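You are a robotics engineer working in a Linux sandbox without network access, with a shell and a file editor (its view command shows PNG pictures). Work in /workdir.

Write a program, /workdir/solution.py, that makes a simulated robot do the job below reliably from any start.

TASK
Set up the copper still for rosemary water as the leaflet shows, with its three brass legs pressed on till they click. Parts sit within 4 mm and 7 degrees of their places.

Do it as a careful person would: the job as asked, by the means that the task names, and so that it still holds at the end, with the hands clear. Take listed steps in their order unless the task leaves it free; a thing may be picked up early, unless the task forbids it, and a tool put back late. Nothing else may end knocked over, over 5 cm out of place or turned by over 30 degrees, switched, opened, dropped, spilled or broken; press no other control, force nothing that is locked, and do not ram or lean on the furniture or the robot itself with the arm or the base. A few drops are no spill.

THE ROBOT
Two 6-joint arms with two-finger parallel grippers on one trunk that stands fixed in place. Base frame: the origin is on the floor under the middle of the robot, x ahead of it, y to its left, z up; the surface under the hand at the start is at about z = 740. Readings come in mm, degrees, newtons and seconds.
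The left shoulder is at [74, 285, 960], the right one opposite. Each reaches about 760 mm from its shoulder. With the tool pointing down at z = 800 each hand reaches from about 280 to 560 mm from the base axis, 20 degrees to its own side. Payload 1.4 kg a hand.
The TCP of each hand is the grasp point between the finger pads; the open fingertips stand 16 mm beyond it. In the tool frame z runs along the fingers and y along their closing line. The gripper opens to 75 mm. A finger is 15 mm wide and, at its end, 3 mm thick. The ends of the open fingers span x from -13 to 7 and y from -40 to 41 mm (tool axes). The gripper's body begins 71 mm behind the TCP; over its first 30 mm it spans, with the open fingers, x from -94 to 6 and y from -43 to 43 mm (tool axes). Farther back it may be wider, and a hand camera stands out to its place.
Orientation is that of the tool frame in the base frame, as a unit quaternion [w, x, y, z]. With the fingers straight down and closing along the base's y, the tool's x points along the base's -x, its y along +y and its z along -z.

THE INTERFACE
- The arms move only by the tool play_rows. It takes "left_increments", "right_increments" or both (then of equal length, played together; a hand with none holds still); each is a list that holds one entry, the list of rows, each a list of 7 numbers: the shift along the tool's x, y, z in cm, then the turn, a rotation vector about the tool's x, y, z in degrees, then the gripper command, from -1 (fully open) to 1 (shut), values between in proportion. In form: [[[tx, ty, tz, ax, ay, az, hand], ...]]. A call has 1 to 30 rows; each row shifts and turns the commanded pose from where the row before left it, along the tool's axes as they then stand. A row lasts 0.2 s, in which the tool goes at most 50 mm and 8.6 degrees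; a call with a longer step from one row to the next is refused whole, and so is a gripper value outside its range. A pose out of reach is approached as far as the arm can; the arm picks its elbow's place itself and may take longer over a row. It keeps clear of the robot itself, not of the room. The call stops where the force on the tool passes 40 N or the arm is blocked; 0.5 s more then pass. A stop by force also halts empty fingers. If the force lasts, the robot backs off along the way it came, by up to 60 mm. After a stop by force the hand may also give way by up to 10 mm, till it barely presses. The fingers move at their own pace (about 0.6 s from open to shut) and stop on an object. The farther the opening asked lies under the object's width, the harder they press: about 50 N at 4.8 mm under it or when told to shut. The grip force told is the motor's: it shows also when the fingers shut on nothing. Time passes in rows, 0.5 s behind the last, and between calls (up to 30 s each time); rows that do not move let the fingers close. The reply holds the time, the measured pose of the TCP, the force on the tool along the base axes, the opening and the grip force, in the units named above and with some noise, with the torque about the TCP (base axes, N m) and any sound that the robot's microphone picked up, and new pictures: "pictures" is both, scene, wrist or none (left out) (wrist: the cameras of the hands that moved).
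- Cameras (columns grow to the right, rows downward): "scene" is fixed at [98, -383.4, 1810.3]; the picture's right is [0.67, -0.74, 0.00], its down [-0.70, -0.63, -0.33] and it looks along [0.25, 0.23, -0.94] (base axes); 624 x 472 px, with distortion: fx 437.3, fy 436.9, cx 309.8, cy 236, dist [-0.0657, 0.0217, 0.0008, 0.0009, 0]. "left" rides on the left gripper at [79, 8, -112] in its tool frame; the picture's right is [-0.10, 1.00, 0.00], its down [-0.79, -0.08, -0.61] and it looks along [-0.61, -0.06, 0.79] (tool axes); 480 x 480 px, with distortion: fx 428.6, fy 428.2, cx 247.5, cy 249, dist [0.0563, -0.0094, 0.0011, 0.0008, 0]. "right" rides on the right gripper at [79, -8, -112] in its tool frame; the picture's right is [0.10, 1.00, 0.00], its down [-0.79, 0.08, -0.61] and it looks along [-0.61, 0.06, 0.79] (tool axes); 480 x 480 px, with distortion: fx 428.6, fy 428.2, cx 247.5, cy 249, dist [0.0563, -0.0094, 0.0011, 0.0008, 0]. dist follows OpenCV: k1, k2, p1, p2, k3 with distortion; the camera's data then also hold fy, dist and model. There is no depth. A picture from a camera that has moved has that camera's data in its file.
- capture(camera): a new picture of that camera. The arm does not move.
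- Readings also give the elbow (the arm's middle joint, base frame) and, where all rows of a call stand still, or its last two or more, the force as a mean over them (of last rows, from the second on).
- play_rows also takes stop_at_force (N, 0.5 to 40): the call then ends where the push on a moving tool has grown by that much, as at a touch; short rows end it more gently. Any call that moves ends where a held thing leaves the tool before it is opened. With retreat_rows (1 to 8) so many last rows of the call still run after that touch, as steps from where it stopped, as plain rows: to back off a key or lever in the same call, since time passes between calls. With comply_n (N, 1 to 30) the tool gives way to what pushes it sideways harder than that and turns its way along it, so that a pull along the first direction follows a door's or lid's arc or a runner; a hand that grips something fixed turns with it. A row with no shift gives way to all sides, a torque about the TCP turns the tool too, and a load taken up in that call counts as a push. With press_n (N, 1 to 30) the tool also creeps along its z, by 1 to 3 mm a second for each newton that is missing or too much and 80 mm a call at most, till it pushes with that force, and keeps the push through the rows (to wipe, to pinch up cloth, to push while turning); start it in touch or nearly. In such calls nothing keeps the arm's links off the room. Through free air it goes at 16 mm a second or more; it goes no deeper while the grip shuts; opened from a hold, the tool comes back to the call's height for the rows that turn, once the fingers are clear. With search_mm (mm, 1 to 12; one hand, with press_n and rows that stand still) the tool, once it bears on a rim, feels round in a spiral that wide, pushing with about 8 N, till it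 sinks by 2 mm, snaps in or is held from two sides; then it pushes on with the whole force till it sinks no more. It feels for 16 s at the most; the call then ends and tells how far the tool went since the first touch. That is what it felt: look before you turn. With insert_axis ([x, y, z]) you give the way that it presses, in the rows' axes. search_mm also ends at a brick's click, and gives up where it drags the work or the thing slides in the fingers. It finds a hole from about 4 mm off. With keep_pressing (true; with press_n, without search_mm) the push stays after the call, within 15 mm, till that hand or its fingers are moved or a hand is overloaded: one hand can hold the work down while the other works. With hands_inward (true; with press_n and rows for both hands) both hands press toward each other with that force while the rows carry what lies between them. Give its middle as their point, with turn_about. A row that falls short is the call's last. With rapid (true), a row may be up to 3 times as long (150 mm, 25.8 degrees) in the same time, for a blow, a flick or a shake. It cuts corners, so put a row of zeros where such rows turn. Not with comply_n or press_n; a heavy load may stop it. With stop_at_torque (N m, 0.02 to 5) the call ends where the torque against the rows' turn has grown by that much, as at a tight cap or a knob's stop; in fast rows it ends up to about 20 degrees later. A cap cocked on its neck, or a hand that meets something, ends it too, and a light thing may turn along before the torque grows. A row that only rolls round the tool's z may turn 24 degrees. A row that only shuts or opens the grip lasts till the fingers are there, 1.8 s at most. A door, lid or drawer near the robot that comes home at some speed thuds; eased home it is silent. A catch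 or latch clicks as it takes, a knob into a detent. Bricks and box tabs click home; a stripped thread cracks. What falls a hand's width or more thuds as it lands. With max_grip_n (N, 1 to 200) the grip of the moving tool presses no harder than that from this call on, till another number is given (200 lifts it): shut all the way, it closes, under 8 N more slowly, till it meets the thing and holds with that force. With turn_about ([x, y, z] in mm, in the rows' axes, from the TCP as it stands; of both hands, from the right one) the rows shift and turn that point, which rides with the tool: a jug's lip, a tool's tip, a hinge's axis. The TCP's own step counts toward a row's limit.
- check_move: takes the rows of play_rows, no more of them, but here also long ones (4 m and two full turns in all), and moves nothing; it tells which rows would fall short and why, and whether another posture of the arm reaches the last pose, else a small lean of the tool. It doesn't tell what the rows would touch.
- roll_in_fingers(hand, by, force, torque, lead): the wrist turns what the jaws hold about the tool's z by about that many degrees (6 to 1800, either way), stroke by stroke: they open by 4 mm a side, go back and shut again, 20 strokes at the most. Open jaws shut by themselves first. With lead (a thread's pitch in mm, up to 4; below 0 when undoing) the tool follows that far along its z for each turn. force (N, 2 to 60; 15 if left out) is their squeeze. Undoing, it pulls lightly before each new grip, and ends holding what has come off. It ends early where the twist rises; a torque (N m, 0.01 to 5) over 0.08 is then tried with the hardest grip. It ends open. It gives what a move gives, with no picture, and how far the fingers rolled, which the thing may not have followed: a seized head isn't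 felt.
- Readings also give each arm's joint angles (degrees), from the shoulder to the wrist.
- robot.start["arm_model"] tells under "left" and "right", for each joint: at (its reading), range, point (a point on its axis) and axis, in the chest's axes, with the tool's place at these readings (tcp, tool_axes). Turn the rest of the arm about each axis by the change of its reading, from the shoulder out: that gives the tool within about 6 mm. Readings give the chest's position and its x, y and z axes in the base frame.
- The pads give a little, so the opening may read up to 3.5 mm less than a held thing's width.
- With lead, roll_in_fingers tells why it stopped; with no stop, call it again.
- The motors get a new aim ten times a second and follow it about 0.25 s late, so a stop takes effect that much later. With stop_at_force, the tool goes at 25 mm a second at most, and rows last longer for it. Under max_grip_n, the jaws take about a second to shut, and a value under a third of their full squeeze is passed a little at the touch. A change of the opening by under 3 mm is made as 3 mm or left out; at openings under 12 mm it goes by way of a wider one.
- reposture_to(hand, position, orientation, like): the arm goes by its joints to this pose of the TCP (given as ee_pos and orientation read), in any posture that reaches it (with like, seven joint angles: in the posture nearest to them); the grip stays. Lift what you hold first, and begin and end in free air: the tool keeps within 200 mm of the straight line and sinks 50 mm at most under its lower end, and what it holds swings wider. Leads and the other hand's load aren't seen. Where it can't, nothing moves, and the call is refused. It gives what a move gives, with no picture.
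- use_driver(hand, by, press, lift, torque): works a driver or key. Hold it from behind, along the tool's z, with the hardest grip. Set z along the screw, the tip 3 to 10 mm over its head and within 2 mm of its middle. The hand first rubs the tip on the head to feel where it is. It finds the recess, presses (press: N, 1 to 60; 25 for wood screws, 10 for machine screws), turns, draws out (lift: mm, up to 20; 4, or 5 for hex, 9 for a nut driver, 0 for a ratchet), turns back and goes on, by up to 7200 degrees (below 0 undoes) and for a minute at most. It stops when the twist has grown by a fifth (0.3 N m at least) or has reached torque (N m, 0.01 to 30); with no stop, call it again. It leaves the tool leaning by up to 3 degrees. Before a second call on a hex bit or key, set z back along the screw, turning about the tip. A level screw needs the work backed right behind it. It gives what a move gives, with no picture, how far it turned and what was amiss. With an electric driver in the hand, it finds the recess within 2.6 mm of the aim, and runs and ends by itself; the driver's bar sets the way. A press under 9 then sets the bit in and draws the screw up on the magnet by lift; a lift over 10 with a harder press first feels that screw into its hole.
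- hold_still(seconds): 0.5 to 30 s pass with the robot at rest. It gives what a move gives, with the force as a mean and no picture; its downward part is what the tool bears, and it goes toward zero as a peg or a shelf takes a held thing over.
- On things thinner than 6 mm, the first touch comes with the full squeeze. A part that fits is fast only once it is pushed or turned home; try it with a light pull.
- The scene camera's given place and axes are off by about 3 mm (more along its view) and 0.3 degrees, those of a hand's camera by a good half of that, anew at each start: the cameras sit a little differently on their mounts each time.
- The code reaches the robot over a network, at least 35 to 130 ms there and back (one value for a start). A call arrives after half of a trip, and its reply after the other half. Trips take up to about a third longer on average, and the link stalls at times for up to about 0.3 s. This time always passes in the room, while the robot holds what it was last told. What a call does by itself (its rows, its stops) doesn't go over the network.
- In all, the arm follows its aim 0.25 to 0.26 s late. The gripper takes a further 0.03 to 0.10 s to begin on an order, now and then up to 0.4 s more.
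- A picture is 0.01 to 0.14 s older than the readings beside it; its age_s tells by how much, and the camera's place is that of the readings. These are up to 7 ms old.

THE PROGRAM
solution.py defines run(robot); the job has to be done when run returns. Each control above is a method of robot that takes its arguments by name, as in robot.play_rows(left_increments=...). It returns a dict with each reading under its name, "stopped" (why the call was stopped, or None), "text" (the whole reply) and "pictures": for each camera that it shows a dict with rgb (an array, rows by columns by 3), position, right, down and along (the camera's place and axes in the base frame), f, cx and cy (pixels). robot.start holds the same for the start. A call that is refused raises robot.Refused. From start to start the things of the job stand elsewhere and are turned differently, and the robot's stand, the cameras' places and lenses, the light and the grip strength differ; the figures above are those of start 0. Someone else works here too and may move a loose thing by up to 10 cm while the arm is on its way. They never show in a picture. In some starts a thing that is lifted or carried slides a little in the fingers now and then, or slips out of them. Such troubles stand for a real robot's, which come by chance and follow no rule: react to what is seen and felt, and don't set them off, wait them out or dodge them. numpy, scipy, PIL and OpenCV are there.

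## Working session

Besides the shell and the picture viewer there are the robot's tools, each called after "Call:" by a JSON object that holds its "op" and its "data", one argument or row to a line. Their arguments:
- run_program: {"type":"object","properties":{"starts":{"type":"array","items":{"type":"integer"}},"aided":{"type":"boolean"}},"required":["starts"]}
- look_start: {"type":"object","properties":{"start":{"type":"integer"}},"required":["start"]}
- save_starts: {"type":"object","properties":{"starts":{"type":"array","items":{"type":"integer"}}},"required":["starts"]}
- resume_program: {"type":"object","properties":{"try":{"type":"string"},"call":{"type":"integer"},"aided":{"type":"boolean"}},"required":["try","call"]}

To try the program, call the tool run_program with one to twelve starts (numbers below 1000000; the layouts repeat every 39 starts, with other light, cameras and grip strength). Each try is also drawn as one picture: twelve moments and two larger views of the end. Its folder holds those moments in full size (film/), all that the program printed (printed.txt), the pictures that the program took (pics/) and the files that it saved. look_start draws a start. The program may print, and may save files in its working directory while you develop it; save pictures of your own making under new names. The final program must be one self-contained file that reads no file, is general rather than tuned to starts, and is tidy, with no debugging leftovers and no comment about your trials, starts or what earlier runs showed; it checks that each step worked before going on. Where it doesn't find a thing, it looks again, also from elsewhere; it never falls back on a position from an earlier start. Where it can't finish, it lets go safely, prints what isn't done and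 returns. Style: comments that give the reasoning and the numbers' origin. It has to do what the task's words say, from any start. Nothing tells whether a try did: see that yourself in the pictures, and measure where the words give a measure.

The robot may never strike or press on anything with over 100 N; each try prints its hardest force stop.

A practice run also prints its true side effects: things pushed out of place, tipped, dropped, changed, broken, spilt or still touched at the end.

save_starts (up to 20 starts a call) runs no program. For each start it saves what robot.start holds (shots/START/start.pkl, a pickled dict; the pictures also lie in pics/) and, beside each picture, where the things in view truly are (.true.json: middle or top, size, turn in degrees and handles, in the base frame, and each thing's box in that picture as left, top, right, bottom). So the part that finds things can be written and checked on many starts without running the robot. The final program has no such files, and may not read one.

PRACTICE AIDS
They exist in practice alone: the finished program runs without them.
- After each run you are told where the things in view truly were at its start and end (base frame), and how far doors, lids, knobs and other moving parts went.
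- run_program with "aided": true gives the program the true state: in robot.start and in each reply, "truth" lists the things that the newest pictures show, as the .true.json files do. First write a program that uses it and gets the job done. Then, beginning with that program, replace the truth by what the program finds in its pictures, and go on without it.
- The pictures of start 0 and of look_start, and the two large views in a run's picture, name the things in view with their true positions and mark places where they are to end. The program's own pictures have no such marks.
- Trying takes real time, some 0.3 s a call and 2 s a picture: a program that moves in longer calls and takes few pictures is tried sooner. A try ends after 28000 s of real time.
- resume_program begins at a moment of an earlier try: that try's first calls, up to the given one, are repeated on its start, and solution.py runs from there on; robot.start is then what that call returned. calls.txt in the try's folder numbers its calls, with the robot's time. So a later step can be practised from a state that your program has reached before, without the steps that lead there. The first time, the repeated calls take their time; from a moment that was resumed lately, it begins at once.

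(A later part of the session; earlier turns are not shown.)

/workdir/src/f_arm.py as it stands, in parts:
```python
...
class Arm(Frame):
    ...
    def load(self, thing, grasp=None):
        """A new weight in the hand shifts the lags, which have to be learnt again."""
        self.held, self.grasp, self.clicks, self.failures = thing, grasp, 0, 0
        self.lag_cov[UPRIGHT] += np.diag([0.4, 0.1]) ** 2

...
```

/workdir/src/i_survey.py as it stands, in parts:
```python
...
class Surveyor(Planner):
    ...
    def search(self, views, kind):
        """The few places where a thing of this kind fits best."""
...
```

View /workdir/v/o.png

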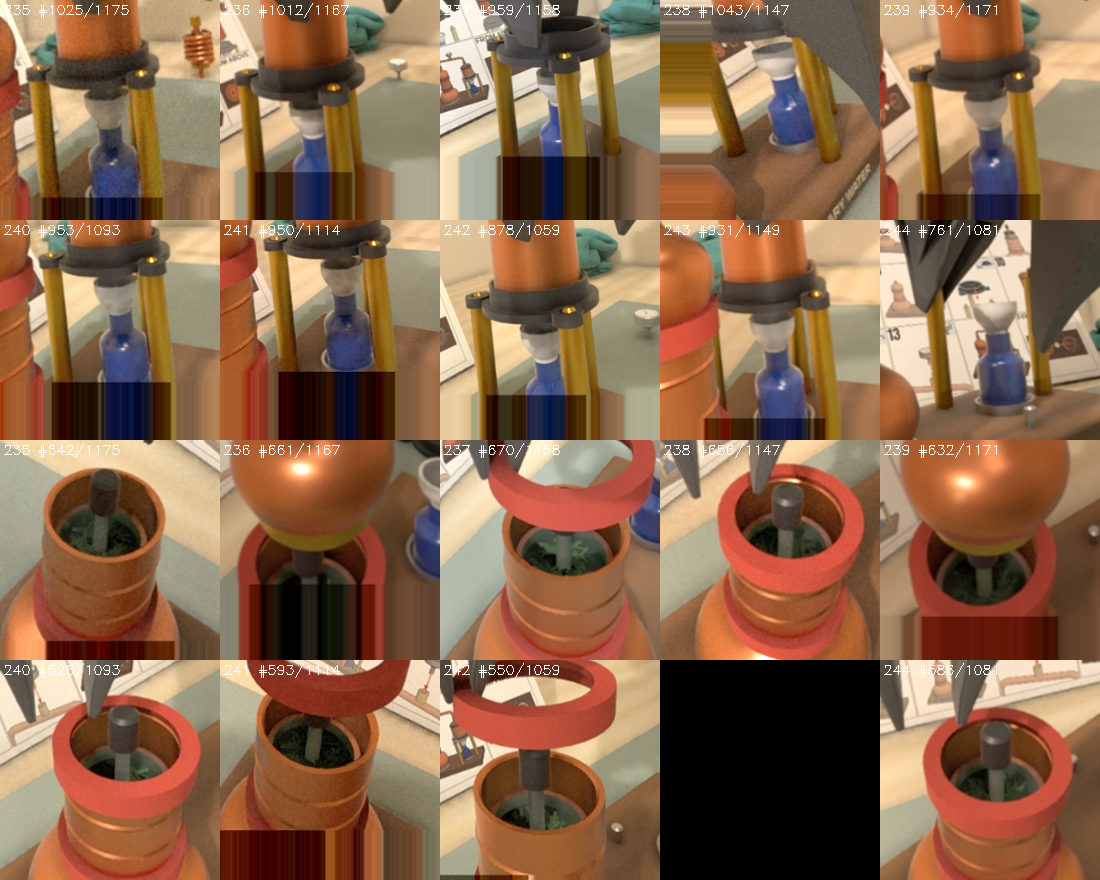

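```bash
cd /workdir && python - <<'EOF'
import glob,json,re,numpy as np,cv2
d=np.array([np.cos(np.radians(-95)),np.sin(np.radians(-95)),0]);P=np.array([587,-60,888])-68*d;out=[]
for n,f in sorted((int(re.search(r'pics/(\d+)_',f).group(1)),f) for f in glob.glob('runs/044_start243/pics/*.json') if 'scene' not in f):
    if not 540<n<720: continue
    j=json.load(open(f));v=P-j['position'];c=np.array([j['right'],j['down'],j['along']])@v
    if not 100<c[2]<330: continue
    u=c[:2]/c[2]*j['f']+[j['cx'],j['cy']];r=50/c[2]*j['f']
    if min(u)<0.5*r or max(u)>480-0.5*r: continue
    im=cv2.resize(cv2.getRectSubPix(cv2.imread(f[:-4]+'png'),(int(2*r),int(2*r)),(float(u[0]),float(u[1]))),(160,160))[::-1,::-1].copy()
    cv2.putText(im,str(n),(3,14),0,0.45,(255,255,255),1);out.append(im)
out=[out[i] for i in np.linspace(0,len(out)-1,14).astype(int)]
cv2.imwrite('v/o.png',np.vstack([np.hstack(out[:7]),np.hstack(out[7:])]))
EOF
```

```text
(no output)
```

View /workdir/v/o.png

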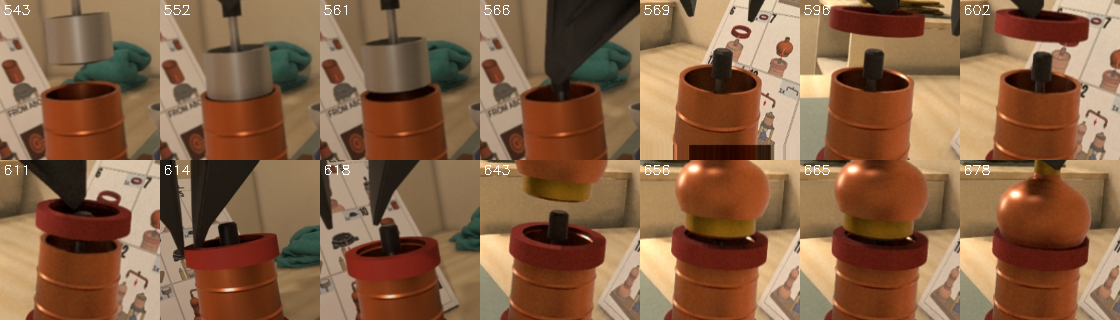

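Call:
{"op": "run_program", "data": {
  "starts": [245,246,247,248,249,250,251,252,253,254],
  "aided": false
}}

```text
start 245: the program ran to its end; ended at 2211 s after 1098 calls; force stops 0; side effects: none; picture: runs/045_start245/film.png
truly, at the start (base frame, mm): still plinth middle [393.0, 10.0, 764.0], turned -90.0 degrees; copper boiler middle [476.0, 219.0, 783.0], turned -5.0 degrees; red seal middle [335.0, 271.0, 753.0], turned 109.0 degrees; copper column middle [513.0, 334.0, 779.0], turned 17.0 degrees; red seal middle [316.0, 394.0, 753.0], turned 141.0 degrees; copper dome middle [478.0, 440.0, 771.0], turned 119.0 degrees; cooler cradle middle [442.0, -243.0, 756.0], turned -179.0 degrees; copper cooler middle [407.0, -370.0, 778.0], turned 140.0 degrees; arched pipe middle [253.0, 10.0, 785.0], turned -90.0 degrees; dial thermometer middle [495.0, -397.0, 755.0], turned 73.0 degrees; brass leg middle [333.0, -180.0, 798.0], turned -90.0 degrees; brass leg middle [333.0, -226.0, 798.0], turned -90.0 degrees; brass leg middle [333.0, -272.0, 798.0], turned -90.0 degrees; still kit board middle [358.0, 10.0, 754.0], turned -90.0 degrees; still leaflet middle [697.0, 12.0, 873.0], turned -76.0 degrees
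truly, at the end (base frame, mm): still plinth middle [393.0, 10.0, 764.0], turned -90.0 degrees; copper boiler middle [393.0, 79.0, 803.0], turned -21.0 degrees; red seal middle [393.0, 78.0, 835.0], turned 88.0 degrees; copper column middle [393.0, 78.0, 860.0], turned -22.0 degrees; red seal middle [394.0, 77.0, 888.0], turned 74.0 degrees; copper dome middle [393.0, 78.0, 913.0], turned 74.0 degrees; blue bottle middle [393.0, -57.0, 795.0], turned -148.0 degrees; drip cone middle [392.0, -56.0, 827.0], turned 94.0 degrees; cooler cradle middle [387.0, -52.0, 869.0], turned 150.0 degrees; copper cooler middle [394.0, -55.0, 895.0], turned 177.0 degrees; copper coil middle [394.0, -54.0, 898.0], turned 120.0 degrees; arched pipe middle [394.0, 11.0, 967.0], turned -90.0 degrees; dial thermometer middle [394.0, 12.0, 1002.0], turned 138.0 degrees; brass leg middle [393.0, -102.0, 819.0], turned -78.0 degrees; brass leg middle [433.0, -33.0, 819.0], turned -75.0 degrees; brass leg middle [353.0, -33.0, 819.0], turned -50.0 degrees
bottle: the bottle is not where it was
The still is set up.

start 246: the program ran to its end; ended at 1985 s after 1004 calls; force stops 0; side effects: none; picture: runs/045_start246/film.png
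truly, at the start (base frame, mm): still plinth middle [393.0, -90.0, 764.0], turned -90.0 degrees; copper boiler middle [453.0, 132.0, 783.0], turned -90.0 degrees; red seal middle [338.0, 135.0, 753.0], turned -90.0 degrees; copper column middle [472.0, 336.0, 771.0], turned -67.0 degrees; herb basket middle [246.0, 142.0, 780.0], turned -90.0 degrees; red seal middle [344.0, 265.0, 753.0], turned -58.0 degrees; copper dome middle [229.0, 333.0, 771.0], turned 126.0 degrees; blue bottle middle [203.0, -274.0, 775.0], turned 55.0 degrees; drip cone middle [248.0, -355.0, 767.0], turned -90.0 degrees; cooler cradle middle [473.0, -304.0, 756.0], turned 83.0 degrees; copper cooler middle [309.0, -524.0, 770.0], turned -140.0 degrees; copper coil middle [270.0, -422.0, 795.0], turned -178.0 degrees; arched pipe middle [253.0, -90.0, 785.0], turned -90.0 degrees; dial thermometer middle [206.0, -499.0, 755.0], turned -166.0 degrees; brass leg middle [333.0, -280.0, 798.0], turned -90.0 degrees; brass leg middle [333.0, -326.0, 798.0], turned -90.0 degrees
truly, at the end (base frame, mm): still plinth middle [393.0, -90.0, 764.0], turned -90.0 degrees; copper boiler middle [393.0, -22.0, 803.0], turned -103.0 degrees; red seal middle [393.0, -23.0, 835.0], turned -93.0 degrees; copper column middle [392.0, -23.0, 860.0], turned -113.0 degrees; red seal middle [392.0, -23.0, 888.0], turned -105.0 degrees; copper dome middle [393.0, -22.0, 913.0], turned 84.0 degrees; blue bottle middle [393.0, -155.0, 795.0], turned 117.0 degrees; drip cone middle [394.0, -155.0, 827.0], turned -88.0 degrees; cooler cradle middle [387.0, -152.0, 869.0], turned 150.0 degrees; copper cooler middle [394.0, -155.0, 895.0], turned -72.0 degrees; copper coil middle [394.0, -154.0, 898.0], turned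 -117.0 degrees; arched pipe middle [393.0, -88.0, 967.0], turned -89.0 degrees; dial thermometer middle [393.0, -88.0, 1002.0], turned -149.0 degrees; brass leg middle [353.0, -133.0, 819.0], turned -43.0 degrees; still kit board middle [358.0, -90.0, 754.0], turned -90.0 degrees
The still is set up.

start 247: the program ran to its end; ended at 1907 s after 987 calls; force stops 0; side effects: none; picture: runs/045_start247/film.png
truly, at the start (base frame, mm): still plinth middle [493.0, -40.0, 764.0], turned -90.0 degrees; copper boiler middle [553.0, 182.0, 783.0], turned -90.0 degrees; red seal middle [438.0, 185.0, 753.0], turned -90.0 degrees; copper column middle [617.0, 341.0, 779.0], turned -50.0 degrees; herb basket middle [369.0, 202.0, 780.0], turned -118.0 degrees; red seal middle [409.0, 298.0, 753.0], turned 73.0 degrees; copper dome middle [419.0, 394.0, 771.0], turned 160.0 degrees; blue bottle middle [305.0, 29.0, 775.0], turned -74.0 degrees; drip cone middle [405.0, -385.0, 764.0], turned -1.0 degrees; cooler cradle middle [531.0, -252.0, 756.0], turned -107.0 degrees; copper cooler middle [498.0, -473.0, 770.0], turned 1.0 degrees; copper coil middle [394.0, -452.0, 787.0], turned -161.0 degrees; arched pipe middle [353.0, -40.0, 785.0], turned -90.0 degrees; dial thermometer middle [501.0, -348.0, 763.0], turned 132.0 degrees; brass leg middle [433.0, -230.0, 798.0], turned -90.0 degrees; brass leg middle [433.0, -276.0, 798.0], turned -90.0 degrees
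truly, at the end (base frame, mm): still plinth middle [493.0, -40.0, 764.0], turned -90.0 degrees; copper boiler middle [493.0, 27.0, 803.0], turned -110.0 degrees; red seal middle [494.0, 27.0, 835.0], turned -98.0 degrees; copper column middle [493.0, 27.0, 860.0], turned -78.0 degrees; red seal middle [493.0, 27.0, 888.0], turned 41.0 degrees; copper dome middle [493.0, 28.0, 913.0], turned 117.0 degrees; cooler cradle middle [493.0, -113.0, 869.0], turned -90.0 degrees; copper cooler middle [493.0, -106.0, 895.0], turned 59.0 degrees; copper coil middle [493.0, -105.0, 898.0], turned -104.0 degrees; arched pipe middle [493.0, -39.0, 967.0], turned -90.0 degrees; dial thermometer middle [493.0, -39.0, 1002.0], turned 166.0 degrees; brass leg middle [533.0, -83.0, 819.0], turned -77.0 degrees; brass leg middle [453.0, -83.0, 819.0], turned -60.0 degrees
The still is set up.

start 248: the program ran to its end; ended at 2101 s after 1090 calls; force stops 0; side effects: none; picture: runs/045_start248/film.png
truly, at the start (base frame, mm): still plinth middle [493.0, -90.0, 764.0], turned -90.0 degrees; copper boiler middle [553.0, 132.0, 783.0], turned -90.0 degrees; red seal middle [438.0, 135.0, 753.0], turned -90.0 degrees; copper column middle [562.0, 292.0, 779.0], turned -103.0 degrees; herb basket middle [357.0, 160.0, 780.0], turned 8.0 degrees; red seal middle [324.0, 244.0, 753.0], turned -54.0 degrees; copper dome middle [453.0, 402.0, 764.0], turned 9.0 degrees; blue bottle middle [259.0, -319.0, 757.0], turned 90.0 degrees; drip cone middle [387.0, -364.0, 764.0], turned -72.0 degrees; cooler cradle middle [525.0, -316.0, 756.0], turned -42.0 degrees; copper cooler middle [380.0, -519.0, 774.0], turned -81.0 degrees; copper coil middle [614.0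, -468.0, 795.0], turned 173.0 degrees; arched pipe middle [353.0, -90.0, 785.0], turned -90.0 degrees; dial thermometer middle [466.0, -516.0, 755.0], turned -143.0 degrees; brass leg middle [433.0, -280.0, 798.0], turned -90.0 degrees; brass leg middle [433.0, -326.0, 798.0], turned -90.0 degrees
truly, at the end (base frame, mm): still plinth middle [493.0, -90.0, 764.0], turned -90.0 degrees; copper boiler middle [494.0, -22.0, 803.0], turned -106.0 degrees; red seal middle [494.0, -22.0, 835.0], turned -97.0 degrees; copper column middle [494.0, -22.0, 860.0], turned -131.0 degrees; red seal middle [494.0, -22.0, 888.0], turned -84.0 degrees; copper dome middle [494.0, -22.0, 913.0], turned -93.0 degrees; cooler cradle middle [500.0, -152.0, 869.0], turned 30.0 degrees; copper cooler middle [494.0, -155.0, 895.0], turned -29.0 degrees; copper coil middle [495.0, -155.0, 898.0], turned -160.0 degrees; arched pipe middle [495.0, -88.0, 967.0], turned -90.0 degrees; dial thermometer middle [495.0, -87.0, 1002.0], turned 1.0 degrees; brass leg middle [493.0, -202.0, 819.0], turned -76.0 degrees; brass leg middle [453.0, -133.0, 819.0], turned -61.0 degrees
thermometer: the thermometer is not where it was
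The still is set up.

start 249: the program ran to its end; ended at 1925 s after 1032 calls; force stops 0; side effects: none; picture: runs/045_start249/film.png
truly, at the start (base frame, mm): still plinth middle [493.0, -40.0, 764.0], turned -90.0 degrees; copper boiler middle [553.0, 182.0, 783.0], turned -90.0 degrees; red seal middle [438.0, 185.0, 753.0], turned -90.0 degrees; copper column middle [574.0, 353.0, 779.0], turned -179.0 degrees; herb basket middle [346.0, 192.0, 780.0], turned -90.0 degrees; red seal middle [393.0, 290.0, 753.0], turned 164.0 degrees; copper dome middle [490.0, 315.0, 779.0], turned 164.0 degrees; blue bottle middle [323.0, -221.0, 775.0], turned -180.0 degrees; drip cone middle [334.0, -468.0, 756.0], turned -66.0 degrees; cooler cradle middle [589.0, -277.0, 756.0], turned -92.0 degrees; copper cooler middle [616.0, -426.0, 778.0], turned 158.0 degrees; copper coil middle [541.0, -470.0, 787.0], turned 176.0 degrees; arched pipe middle [353.0, -40.0, 785.0], turned -90.0 degrees; dial thermometer middle [484.0, -403.0, 763.0], turned 156.0 degrees; brass leg middle [433.0, -230.0, 798.0], turned -90.0 degrees; brass leg middle [433.0, -276.0, 798.0], turned -90.0 degrees
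truly, at the end (base frame, mm): still plinth middle [493.0, -40.0, 764.0], turned -90.0 degrees; copper boiler middle [493.0, 28.0, 803.0], turned -110.0 degrees; red seal middle [494.0, 27.0, 835.0], turned -101.0 degrees; copper column middle [493.0, 28.0, 860.0], turned 150.0 degrees; red seal middle [494.0, 27.0, 888.0], turned 132.0 degrees; copper dome middle [493.0, 28.0, 913.0], turned 142.0 degrees; cooler cradle middle [493.0, -113.0, 869.0], turned -90.0 degrees; copper cooler middle [494.0, -105.0, 895.0], turned -158.0 degrees; copper coil middle [494.0, -105.0, 898.0], turned -145.0 degrees; arched pipe middle [494.0, -39.0, 967.0], turned -90.0 degrees; dial thermometer middle [494.0, -38.0, 1002.0], turned -157.0 degrees; brass leg middle [493.0, -152.0, 819.0], turned -91.0 degrees; brass leg middle [453.0, -83.0, 819.0], turned -64.0 degrees
The still is set up.

start 250: the program ran to its end; ended at 2038 s after 1041 calls; force stops 0; side effects: none; picture: runs/045_start250/film.png
truly, at the start (base frame, mm): still plinth middle [496.0, -88.0, 764.0], turned -90.0 degrees; copper boiler middle [556.0, 134.0, 783.0], turned -90.0 degrees; red seal middle [441.0, 169.0, 753.0], turned -118.0 degrees; copper column middle [555.0, 292.0, 779.0], turned 52.0 degrees; herb basket middle [349.0, 144.0, 780.0], turned -90.0 degrees; red seal middle [455.0, 334.0, 750.0], turned 73.0 degrees; copper dome middle [306.0, 240.0, 779.0], turned 77.0 degrees; blue bottle middle [302.0, -155.0, 775.0], turned -21.0 degrees; drip cone middle [308.0, -475.0, 764.0], turned 117.0 degrees; cooler cradle middle [545.0, -354.0, 756.0], turned -93.0 degrees; copper cooler middle [608.0, -465.0, 778.0], turned 174.0 degrees; copper coil middle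 [328.0, -364.0, 795.0], turned -36.0 degrees; arched pipe middle [356.0, -88.0, 785.0], turned -90.0 degrees; dial thermometer middle [414.0, -416.0, 763.0], turned 109.0 degrees; brass leg middle [437.0, -278.0, 798.0], turned -90.0 degrees; brass leg middle [437.0, -324.0, 798.0], turned -90.0 degrees
truly, at the end (base frame, mm): still plinth middle [496.0, -88.0, 764.0], turned -90.0 degrees; copper boiler middle [496.0, -20.0, 803.0], turned -103.0 degrees; red seal middle [496.0, -20.0, 835.0], turned -114.0 degrees; copper column middle [496.0, -20.0, 860.0], turned 27.0 degrees; red seal middle [497.0, -20.0, 888.0], turned 31.0 degrees; copper dome middle [497.0, -20.0, 913.0], turned 41.0 degrees; blue bottle middle [497.0, -154.0, 795.0], turned -46.0 degrees; drip cone middle [498.0, -153.0, 827.0], turned 163.0 degrees; cooler cradle middle [496.0, -161.0, 869.0], turned -90.0 degrees; copper cooler middle [497.0, -153.0, 895.0], turned -153.0 degrees; copper coil middle [498.0, -153.0, 898.0], turned -4.0 degrees; arched pipe middle [497.0, -86.0, 967.0], turned -90.0 degrees; dial thermometer middle [497.0, -86.0, 1002.0], turned 153.0 degrees; brass leg middle [497.0, -200.0, 819.0], turned -87.0 degrees; brass leg middle [457.0, -131.0, 819.0], turned -44.0 degrees
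The still is set up.

start 251: the program ran to its end; ended at 2117 s after 1070 calls; force stops 0; side effects: none; picture: runs/045_start251/film.png
truly, at the start (base frame, mm): still plinth middle [393.0, 60.0, 764.0], turned -90.0 degrees; copper boiler middle [453.0, 282.0, 783.0], turned -90.0 degrees; red seal middle [332.0, 311.0, 753.0], turned -48.0 degrees; herb basket middle [246.0, 292.0, 780.0], turned -90.0 degrees; red seal middle [195.0, 408.0, 753.0], turned -2.0 degrees; copper dome middle [303.0, 487.0, 771.0], turned 45.0 degrees; blue bottle middle [218.0, -121.0, 775.0], turned 114.0 degrees; drip cone middle [280.0, -276.0, 764.0], turned -57.0 degrees; cooler cradle middle [450.0, -172.0, 756.0], turned -90.0 degrees; copper cooler middle [476.0, -333.0, 778.0], turned 86.0 degrees; copper coil middle [201.0, -335.0, 795.0], turned 116.0 degrees; arched pipe middle [253.0, 60.0, 785.0], turned -90.0 degrees; dial thermometer middle [355.0, -344.0, 755.0], turned -81.0 degrees; brass leg middle [333.0, -130.0, 798.0], turned -90.0 degrees; brass leg middle [333.0, -176.0, 798.0], turned -90.0 degrees; brass leg middle [333.0, -222.0, 798.0], turned -90.0 degrees
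truly, at the end (base frame, mm): still plinth middle [393.0, 60.0, 764.0], turned -90.0 degrees; copper boiler middle [393.0, 128.0, 803.0], turned -130.0 degrees; red seal middle [393.0, 128.0, 835.0], turned -66.0 degrees; copper column middle [393.0, 128.0, 860.0], turned -124.0 degrees; red seal middle [394.0, 127.0, 888.0], turned 59.0 degrees; copper dome middle [393.0, 128.0, 913.0], turned -24.0 degrees; blue bottle middle [393.0, -5.0, 795.0], turned 148.0 degrees; cooler cradle middle [393.0, -13.0, 869.0], turned -90.0 degrees; copper cooler middle [393.0, -6.0, 895.0], turned 133.0 degrees; copper coil middle [393.0, -6.0, 898.0], turned 172.0 degrees; arched pipe middle [394.0, 62.0, 967.0], turned -90.0 degrees; dial thermometer middle [393.0, 62.0, 1002.0], turned -28.0 degrees; brass leg middle [393.0, -52.0, 819.0], turned -76.0 degrees; brass leg middle [353.0, 17.0, 819.0], turned -59.0 degrees
boiler: the boiler is not where it was
The still is set up.

start 252: the program ran to its end; ended at 1970 s after 1018 calls; force stops 0; side effects: none; picture: runs/045_start252/film.png
truly, at the start (base frame, mm): still plinth middle [443.0, -90.0, 764.0], turned -90.0 degrees; copper boiler middle [503.0, 132.0, 783.0], turned -90.0 degrees; red seal middle [388.0, 135.0, 753.0], turned -90.0 degrees; copper column middle [398.0, 343.0, 771.0], turned 167.0 degrees; herb basket middle [296.0, 142.0, 780.0], turned -90.0 degrees; red seal middle [271.0, 256.0, 753.0], turned 117.0 degrees; copper dome middle [513.0, 271.0, 779.0], turned -136.0 degrees; blue bottle middle [264.0, -262.0, 775.0], turned 164.0 degrees; drip cone middle [338.0, -466.0, 764.0], turned 145.0 degrees; cooler cradle middle [500.0, -322.0, 756.0], turned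 -90.0 degrees; copper cooler middle [558.0, -443.0, 778.0], turned -47.0 degrees; copper coil middle [462.0, -466.0, 795.0], turned 116.0 degrees; arched pipe middle [303.0, -90.0, 785.0], turned -90.0 degrees; dial thermometer middle [275.0, -416.0, 763.0], turned 56.0 degrees; brass leg middle [383.0, -280.0, 798.0], turned -90.0 degrees; brass leg middle [383.0, -326.0, 798.0], turned -90.0 degrees
truly, at the end (base frame, mm): still plinth middle [443.0, -90.0, 764.0], turned -90.0 degrees; copper boiler middle [443.0, -23.0, 803.0], turned -112.0 degrees; red seal middle [443.0, -23.0, 835.0], turned -97.0 degrees; copper column middle [443.0, -23.0, 860.0], turned 120.0 degrees; red seal middle [443.0, -23.0, 888.0], turned 86.0 degrees; copper dome middle [442.0, -23.0, 913.0], turned -171.0 degrees; blue bottle middle [443.0, -156.0, 795.0], turned 164.0 degrees; cooler cradle middle [443.0, -162.0, 869.0], turned -90.0 degrees; copper cooler middle [444.0, -155.0, 895.0], turned -16.0 degrees; copper coil middle [444.0, -155.0, 898.0], turned 156.0 degrees; arched pipe middle [443.0, -89.0, 967.0], turned -89.0 degrees; dial thermometer middle [444.0, -89.0, 1002.0], turned 161.0 degrees; brass leg middle [443.0, -202.0, 819.0], turned -75.0 degrees; brass leg middle [403.0, -133.0, 819.0], turned -44.0 degrees; still kit board middle [408.0, -90.0, 754.0], turned -90.0 degrees
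The still is set up.

start 253: the program ran to its end; ended at 1963 s after 990 calls; force stops 0; side effects: none; picture: runs/045_start253/film.png
truly, at the start (base frame, mm): still plinth middle [443.0, -40.0, 764.0], turned -90.0 degrees; copper boiler middle [503.0, 182.0, 783.0], turned -90.0 degrees; red seal middle [388.0, 185.0, 753.0], turned -90.0 degrees; copper column middle [448.0, 389.0, 771.0], turned 15.0 degrees; herb basket middle [296.0, 192.0, 780.0], turned -90.0 degrees; red seal middle [560.0, 321.0, 753.0], turned -62.0 degrees; copper dome middle [449.0, 299.0, 779.0], turned 170.0 degrees; blue bottle middle [251.0, -263.0, 775.0], turned 4.0 degrees; drip cone middle [339.0, -410.0, 764.0], turned 149.0 degrees; cooler cradle middle [500.0, -272.0, 756.0], turned -90.0 degrees; copper cooler middle [532.0, -452.0, 776.0], turned 141.0 degrees; copper coil middle [398.0, -455.0, 787.0], turned 80.0 degrees; arched pipe middle [303.0, -40.0, 785.0], turned -90.0 degrees; dial thermometer middle [318.0, -467.0, 755.0], turned -123.0 degrees; brass leg middle [383.0, -230.0, 798.0], turned -90.0 degrees; brass leg middle [383.0, -276.0, 798.0], turned -90.0 degrees
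truly, at the end (base frame, mm): still plinth middle [443.0, -40.0, 764.0], turned -90.0 degrees; copper boiler middle [443.0, 28.0, 803.0], turned -106.0 degrees; red seal middle [442.0, 28.0, 835.0], turned -102.0 degrees; copper column middle [442.0, 28.0, 860.0], turned -36.0 degrees; red seal middle [442.0, 28.0, 888.0], turned -86.0 degrees; copper dome middle [442.0, 28.0, 913.0], turned 134.0 degrees; cooler cradle middle [443.0, -113.0, 869.0], turned -90.0 degrees; copper cooler middle [443.0, -105.0, 895.0], turned -169.0 degrees; copper coil middle [443.0, -104.0, 898.0], turned 136.0 degrees; arched pipe middle [443.0, -38.0, 967.0], turned -89.0 degrees; dial thermometer middle [443.0, -38.0, 1002.0], turned -50.0 degrees; brass leg middle [443.0, -152.0, 819.0], turned -89.0 degrees; brass leg middle [403.0, -83.0, 819.0], turned -67.0 degrees
The still is set up.

start 254: the program ran to its end; ended at 2791 s after 1621 calls; force stops 0; side effects: none; picture: runs/045_start254/film.png
truly, at the start (base frame, mm): still plinth middle [443.0, -40.0, 764.0], turned -90.0 degrees; copper boiler middle [522.0, 175.0, 783.0], turned 5.0 degrees; red seal middle [388.0, 185.0, 753.0], turned -90.0 degrees; copper column middle [471.0, 381.0, 775.0], turned 95.0 degrees; herb basket middle [296.0, 192.0, 780.0], turned -90.0 degrees; red seal middle [577.0, 354.0, 750.0], turned -28.0 degrees; copper dome middle [266.0, 382.0, 775.0], turned -94.0 degrees; blue bottle middle [260.0, -180.0, 775.0], turned -45.0 degrees; drip cone middle [290.0, -453.0, 756.0], turned 153.0 degrees; cooler cradle middle [475.0, -270.0, 756.0], turned 13.0 degrees; copper cooler middle [555.0, -428.0, 778.0], turned -81.0 degrees; copper coil middle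 [466.0, -367.0, 795.0], turned -166.0 degrees; arched pipe middle [303.0, -40.0, 785.0], turned -90.0 degrees; brass leg middle [383.0, -230.0, 798.0], turned -90.0 degrees; brass leg middle [383.0, -276.0, 798.0], turned -90.0 degrees; brass leg middle [383.0, -322.0, 798.0], turned -90.0 degrees
truly, at the end (base frame, mm): still plinth middle [443.0, -40.0, 764.0], turned -90.0 degrees; copper boiler middle [443.0, 28.0, 803.0], turned -13.0 degrees; red seal middle [443.0, 28.0, 835.0], turned -101.0 degrees; copper column middle [442.0, 28.0, 860.0], turned 44.0 degrees; red seal middle [443.0, 28.0, 888.0], turned -68.0 degrees; copper dome middle [443.0, 28.0, 913.0], turned -175.0 degrees; blue bottle middle [442.0, -106.0, 795.0], turned -43.0 degrees; drip cone middle [443.0, -105.0, 827.0], turned -24.0 degrees; cooler cradle middle [450.0, -102.0, 869.0], turned 30.0 degrees; copper cooler middle [443.0, -105.0, 895.0], turned -35.0 degrees; copper coil middle [443.0, -105.0, 898.0], turned -117.0 degrees; arched pipe middle [443.0, -39.0, 967.0], turned -90.0 degrees; dial thermometer middle [443.0, -38.0, 1002.0], turned 23.0 degrees; brass leg middle [443.0, -152.0, 819.0], turned -89.0 degrees; brass leg middle [403.0, -83.0, 819.0], turned -59.0 degrees
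drip cone: the drip cone is not where it was
drip cone: the drip cone does not go in
dome: the left arm stopped: stopped in row 9 (left hand): the held thing left the tool; the commanded pose is now the measured one
The still is set up.
```

```bash
cd /workdir && cat runs/045_start254/printed.txt | cut -c1-200; python - <<'EOF'
import glob,json,re,numpy as np,cv2
P=np.array([443,-106,830.]);out=[]
for n,f in sorted((int(re.search(r'pics/(\d+)_',f).group(1)),f) for f in glob.glob('runs/045_start254/pics/*.json') if 'scene' not in f):
    if not 380<n<1000: continue
    j=json.load(open(f));v=P-j['position'];c=np.array([j['right'],j['down'],j['along']])@v
    if not 100<c[2]<330: continue
    u=c[:2]/c[2]*j['f']+[j['cx'],j['cy']];r=45/c[2]*j['f']
    if min(u)<0.5*r or max(u)>480-0.5*r: continue
    im=cv2.resize(cv2.getRectSubPix(cv2.imread(f[:-4]+'png'),(int(2*r),int(2*r)),(float(u[0]),float(u[1]))),(150,150))[::-1,::-1].copy()
    cv2.putText(im,str(n)+f.split('_')[-1][0],(3,14),0,0.45,(255,255,255),1);out.append(im)
print(len(out))
out=[out[i] for i in np.linspace(0,len(out)-1,40).astype(int)]
cv2.imwrite('v/o.png',np.vstack([np.hstack(out[i:i+10]) for i in range(0,40,10)]))
EOF
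```

```text
drip cone: the drip cone is not where it was
drip cone: the drip cone does not go in
dome: the left arm stopped: stopped in row 9 (left hand): the held thing left the tool; the commanded pose is now the measured one
The still is set up.
61
```

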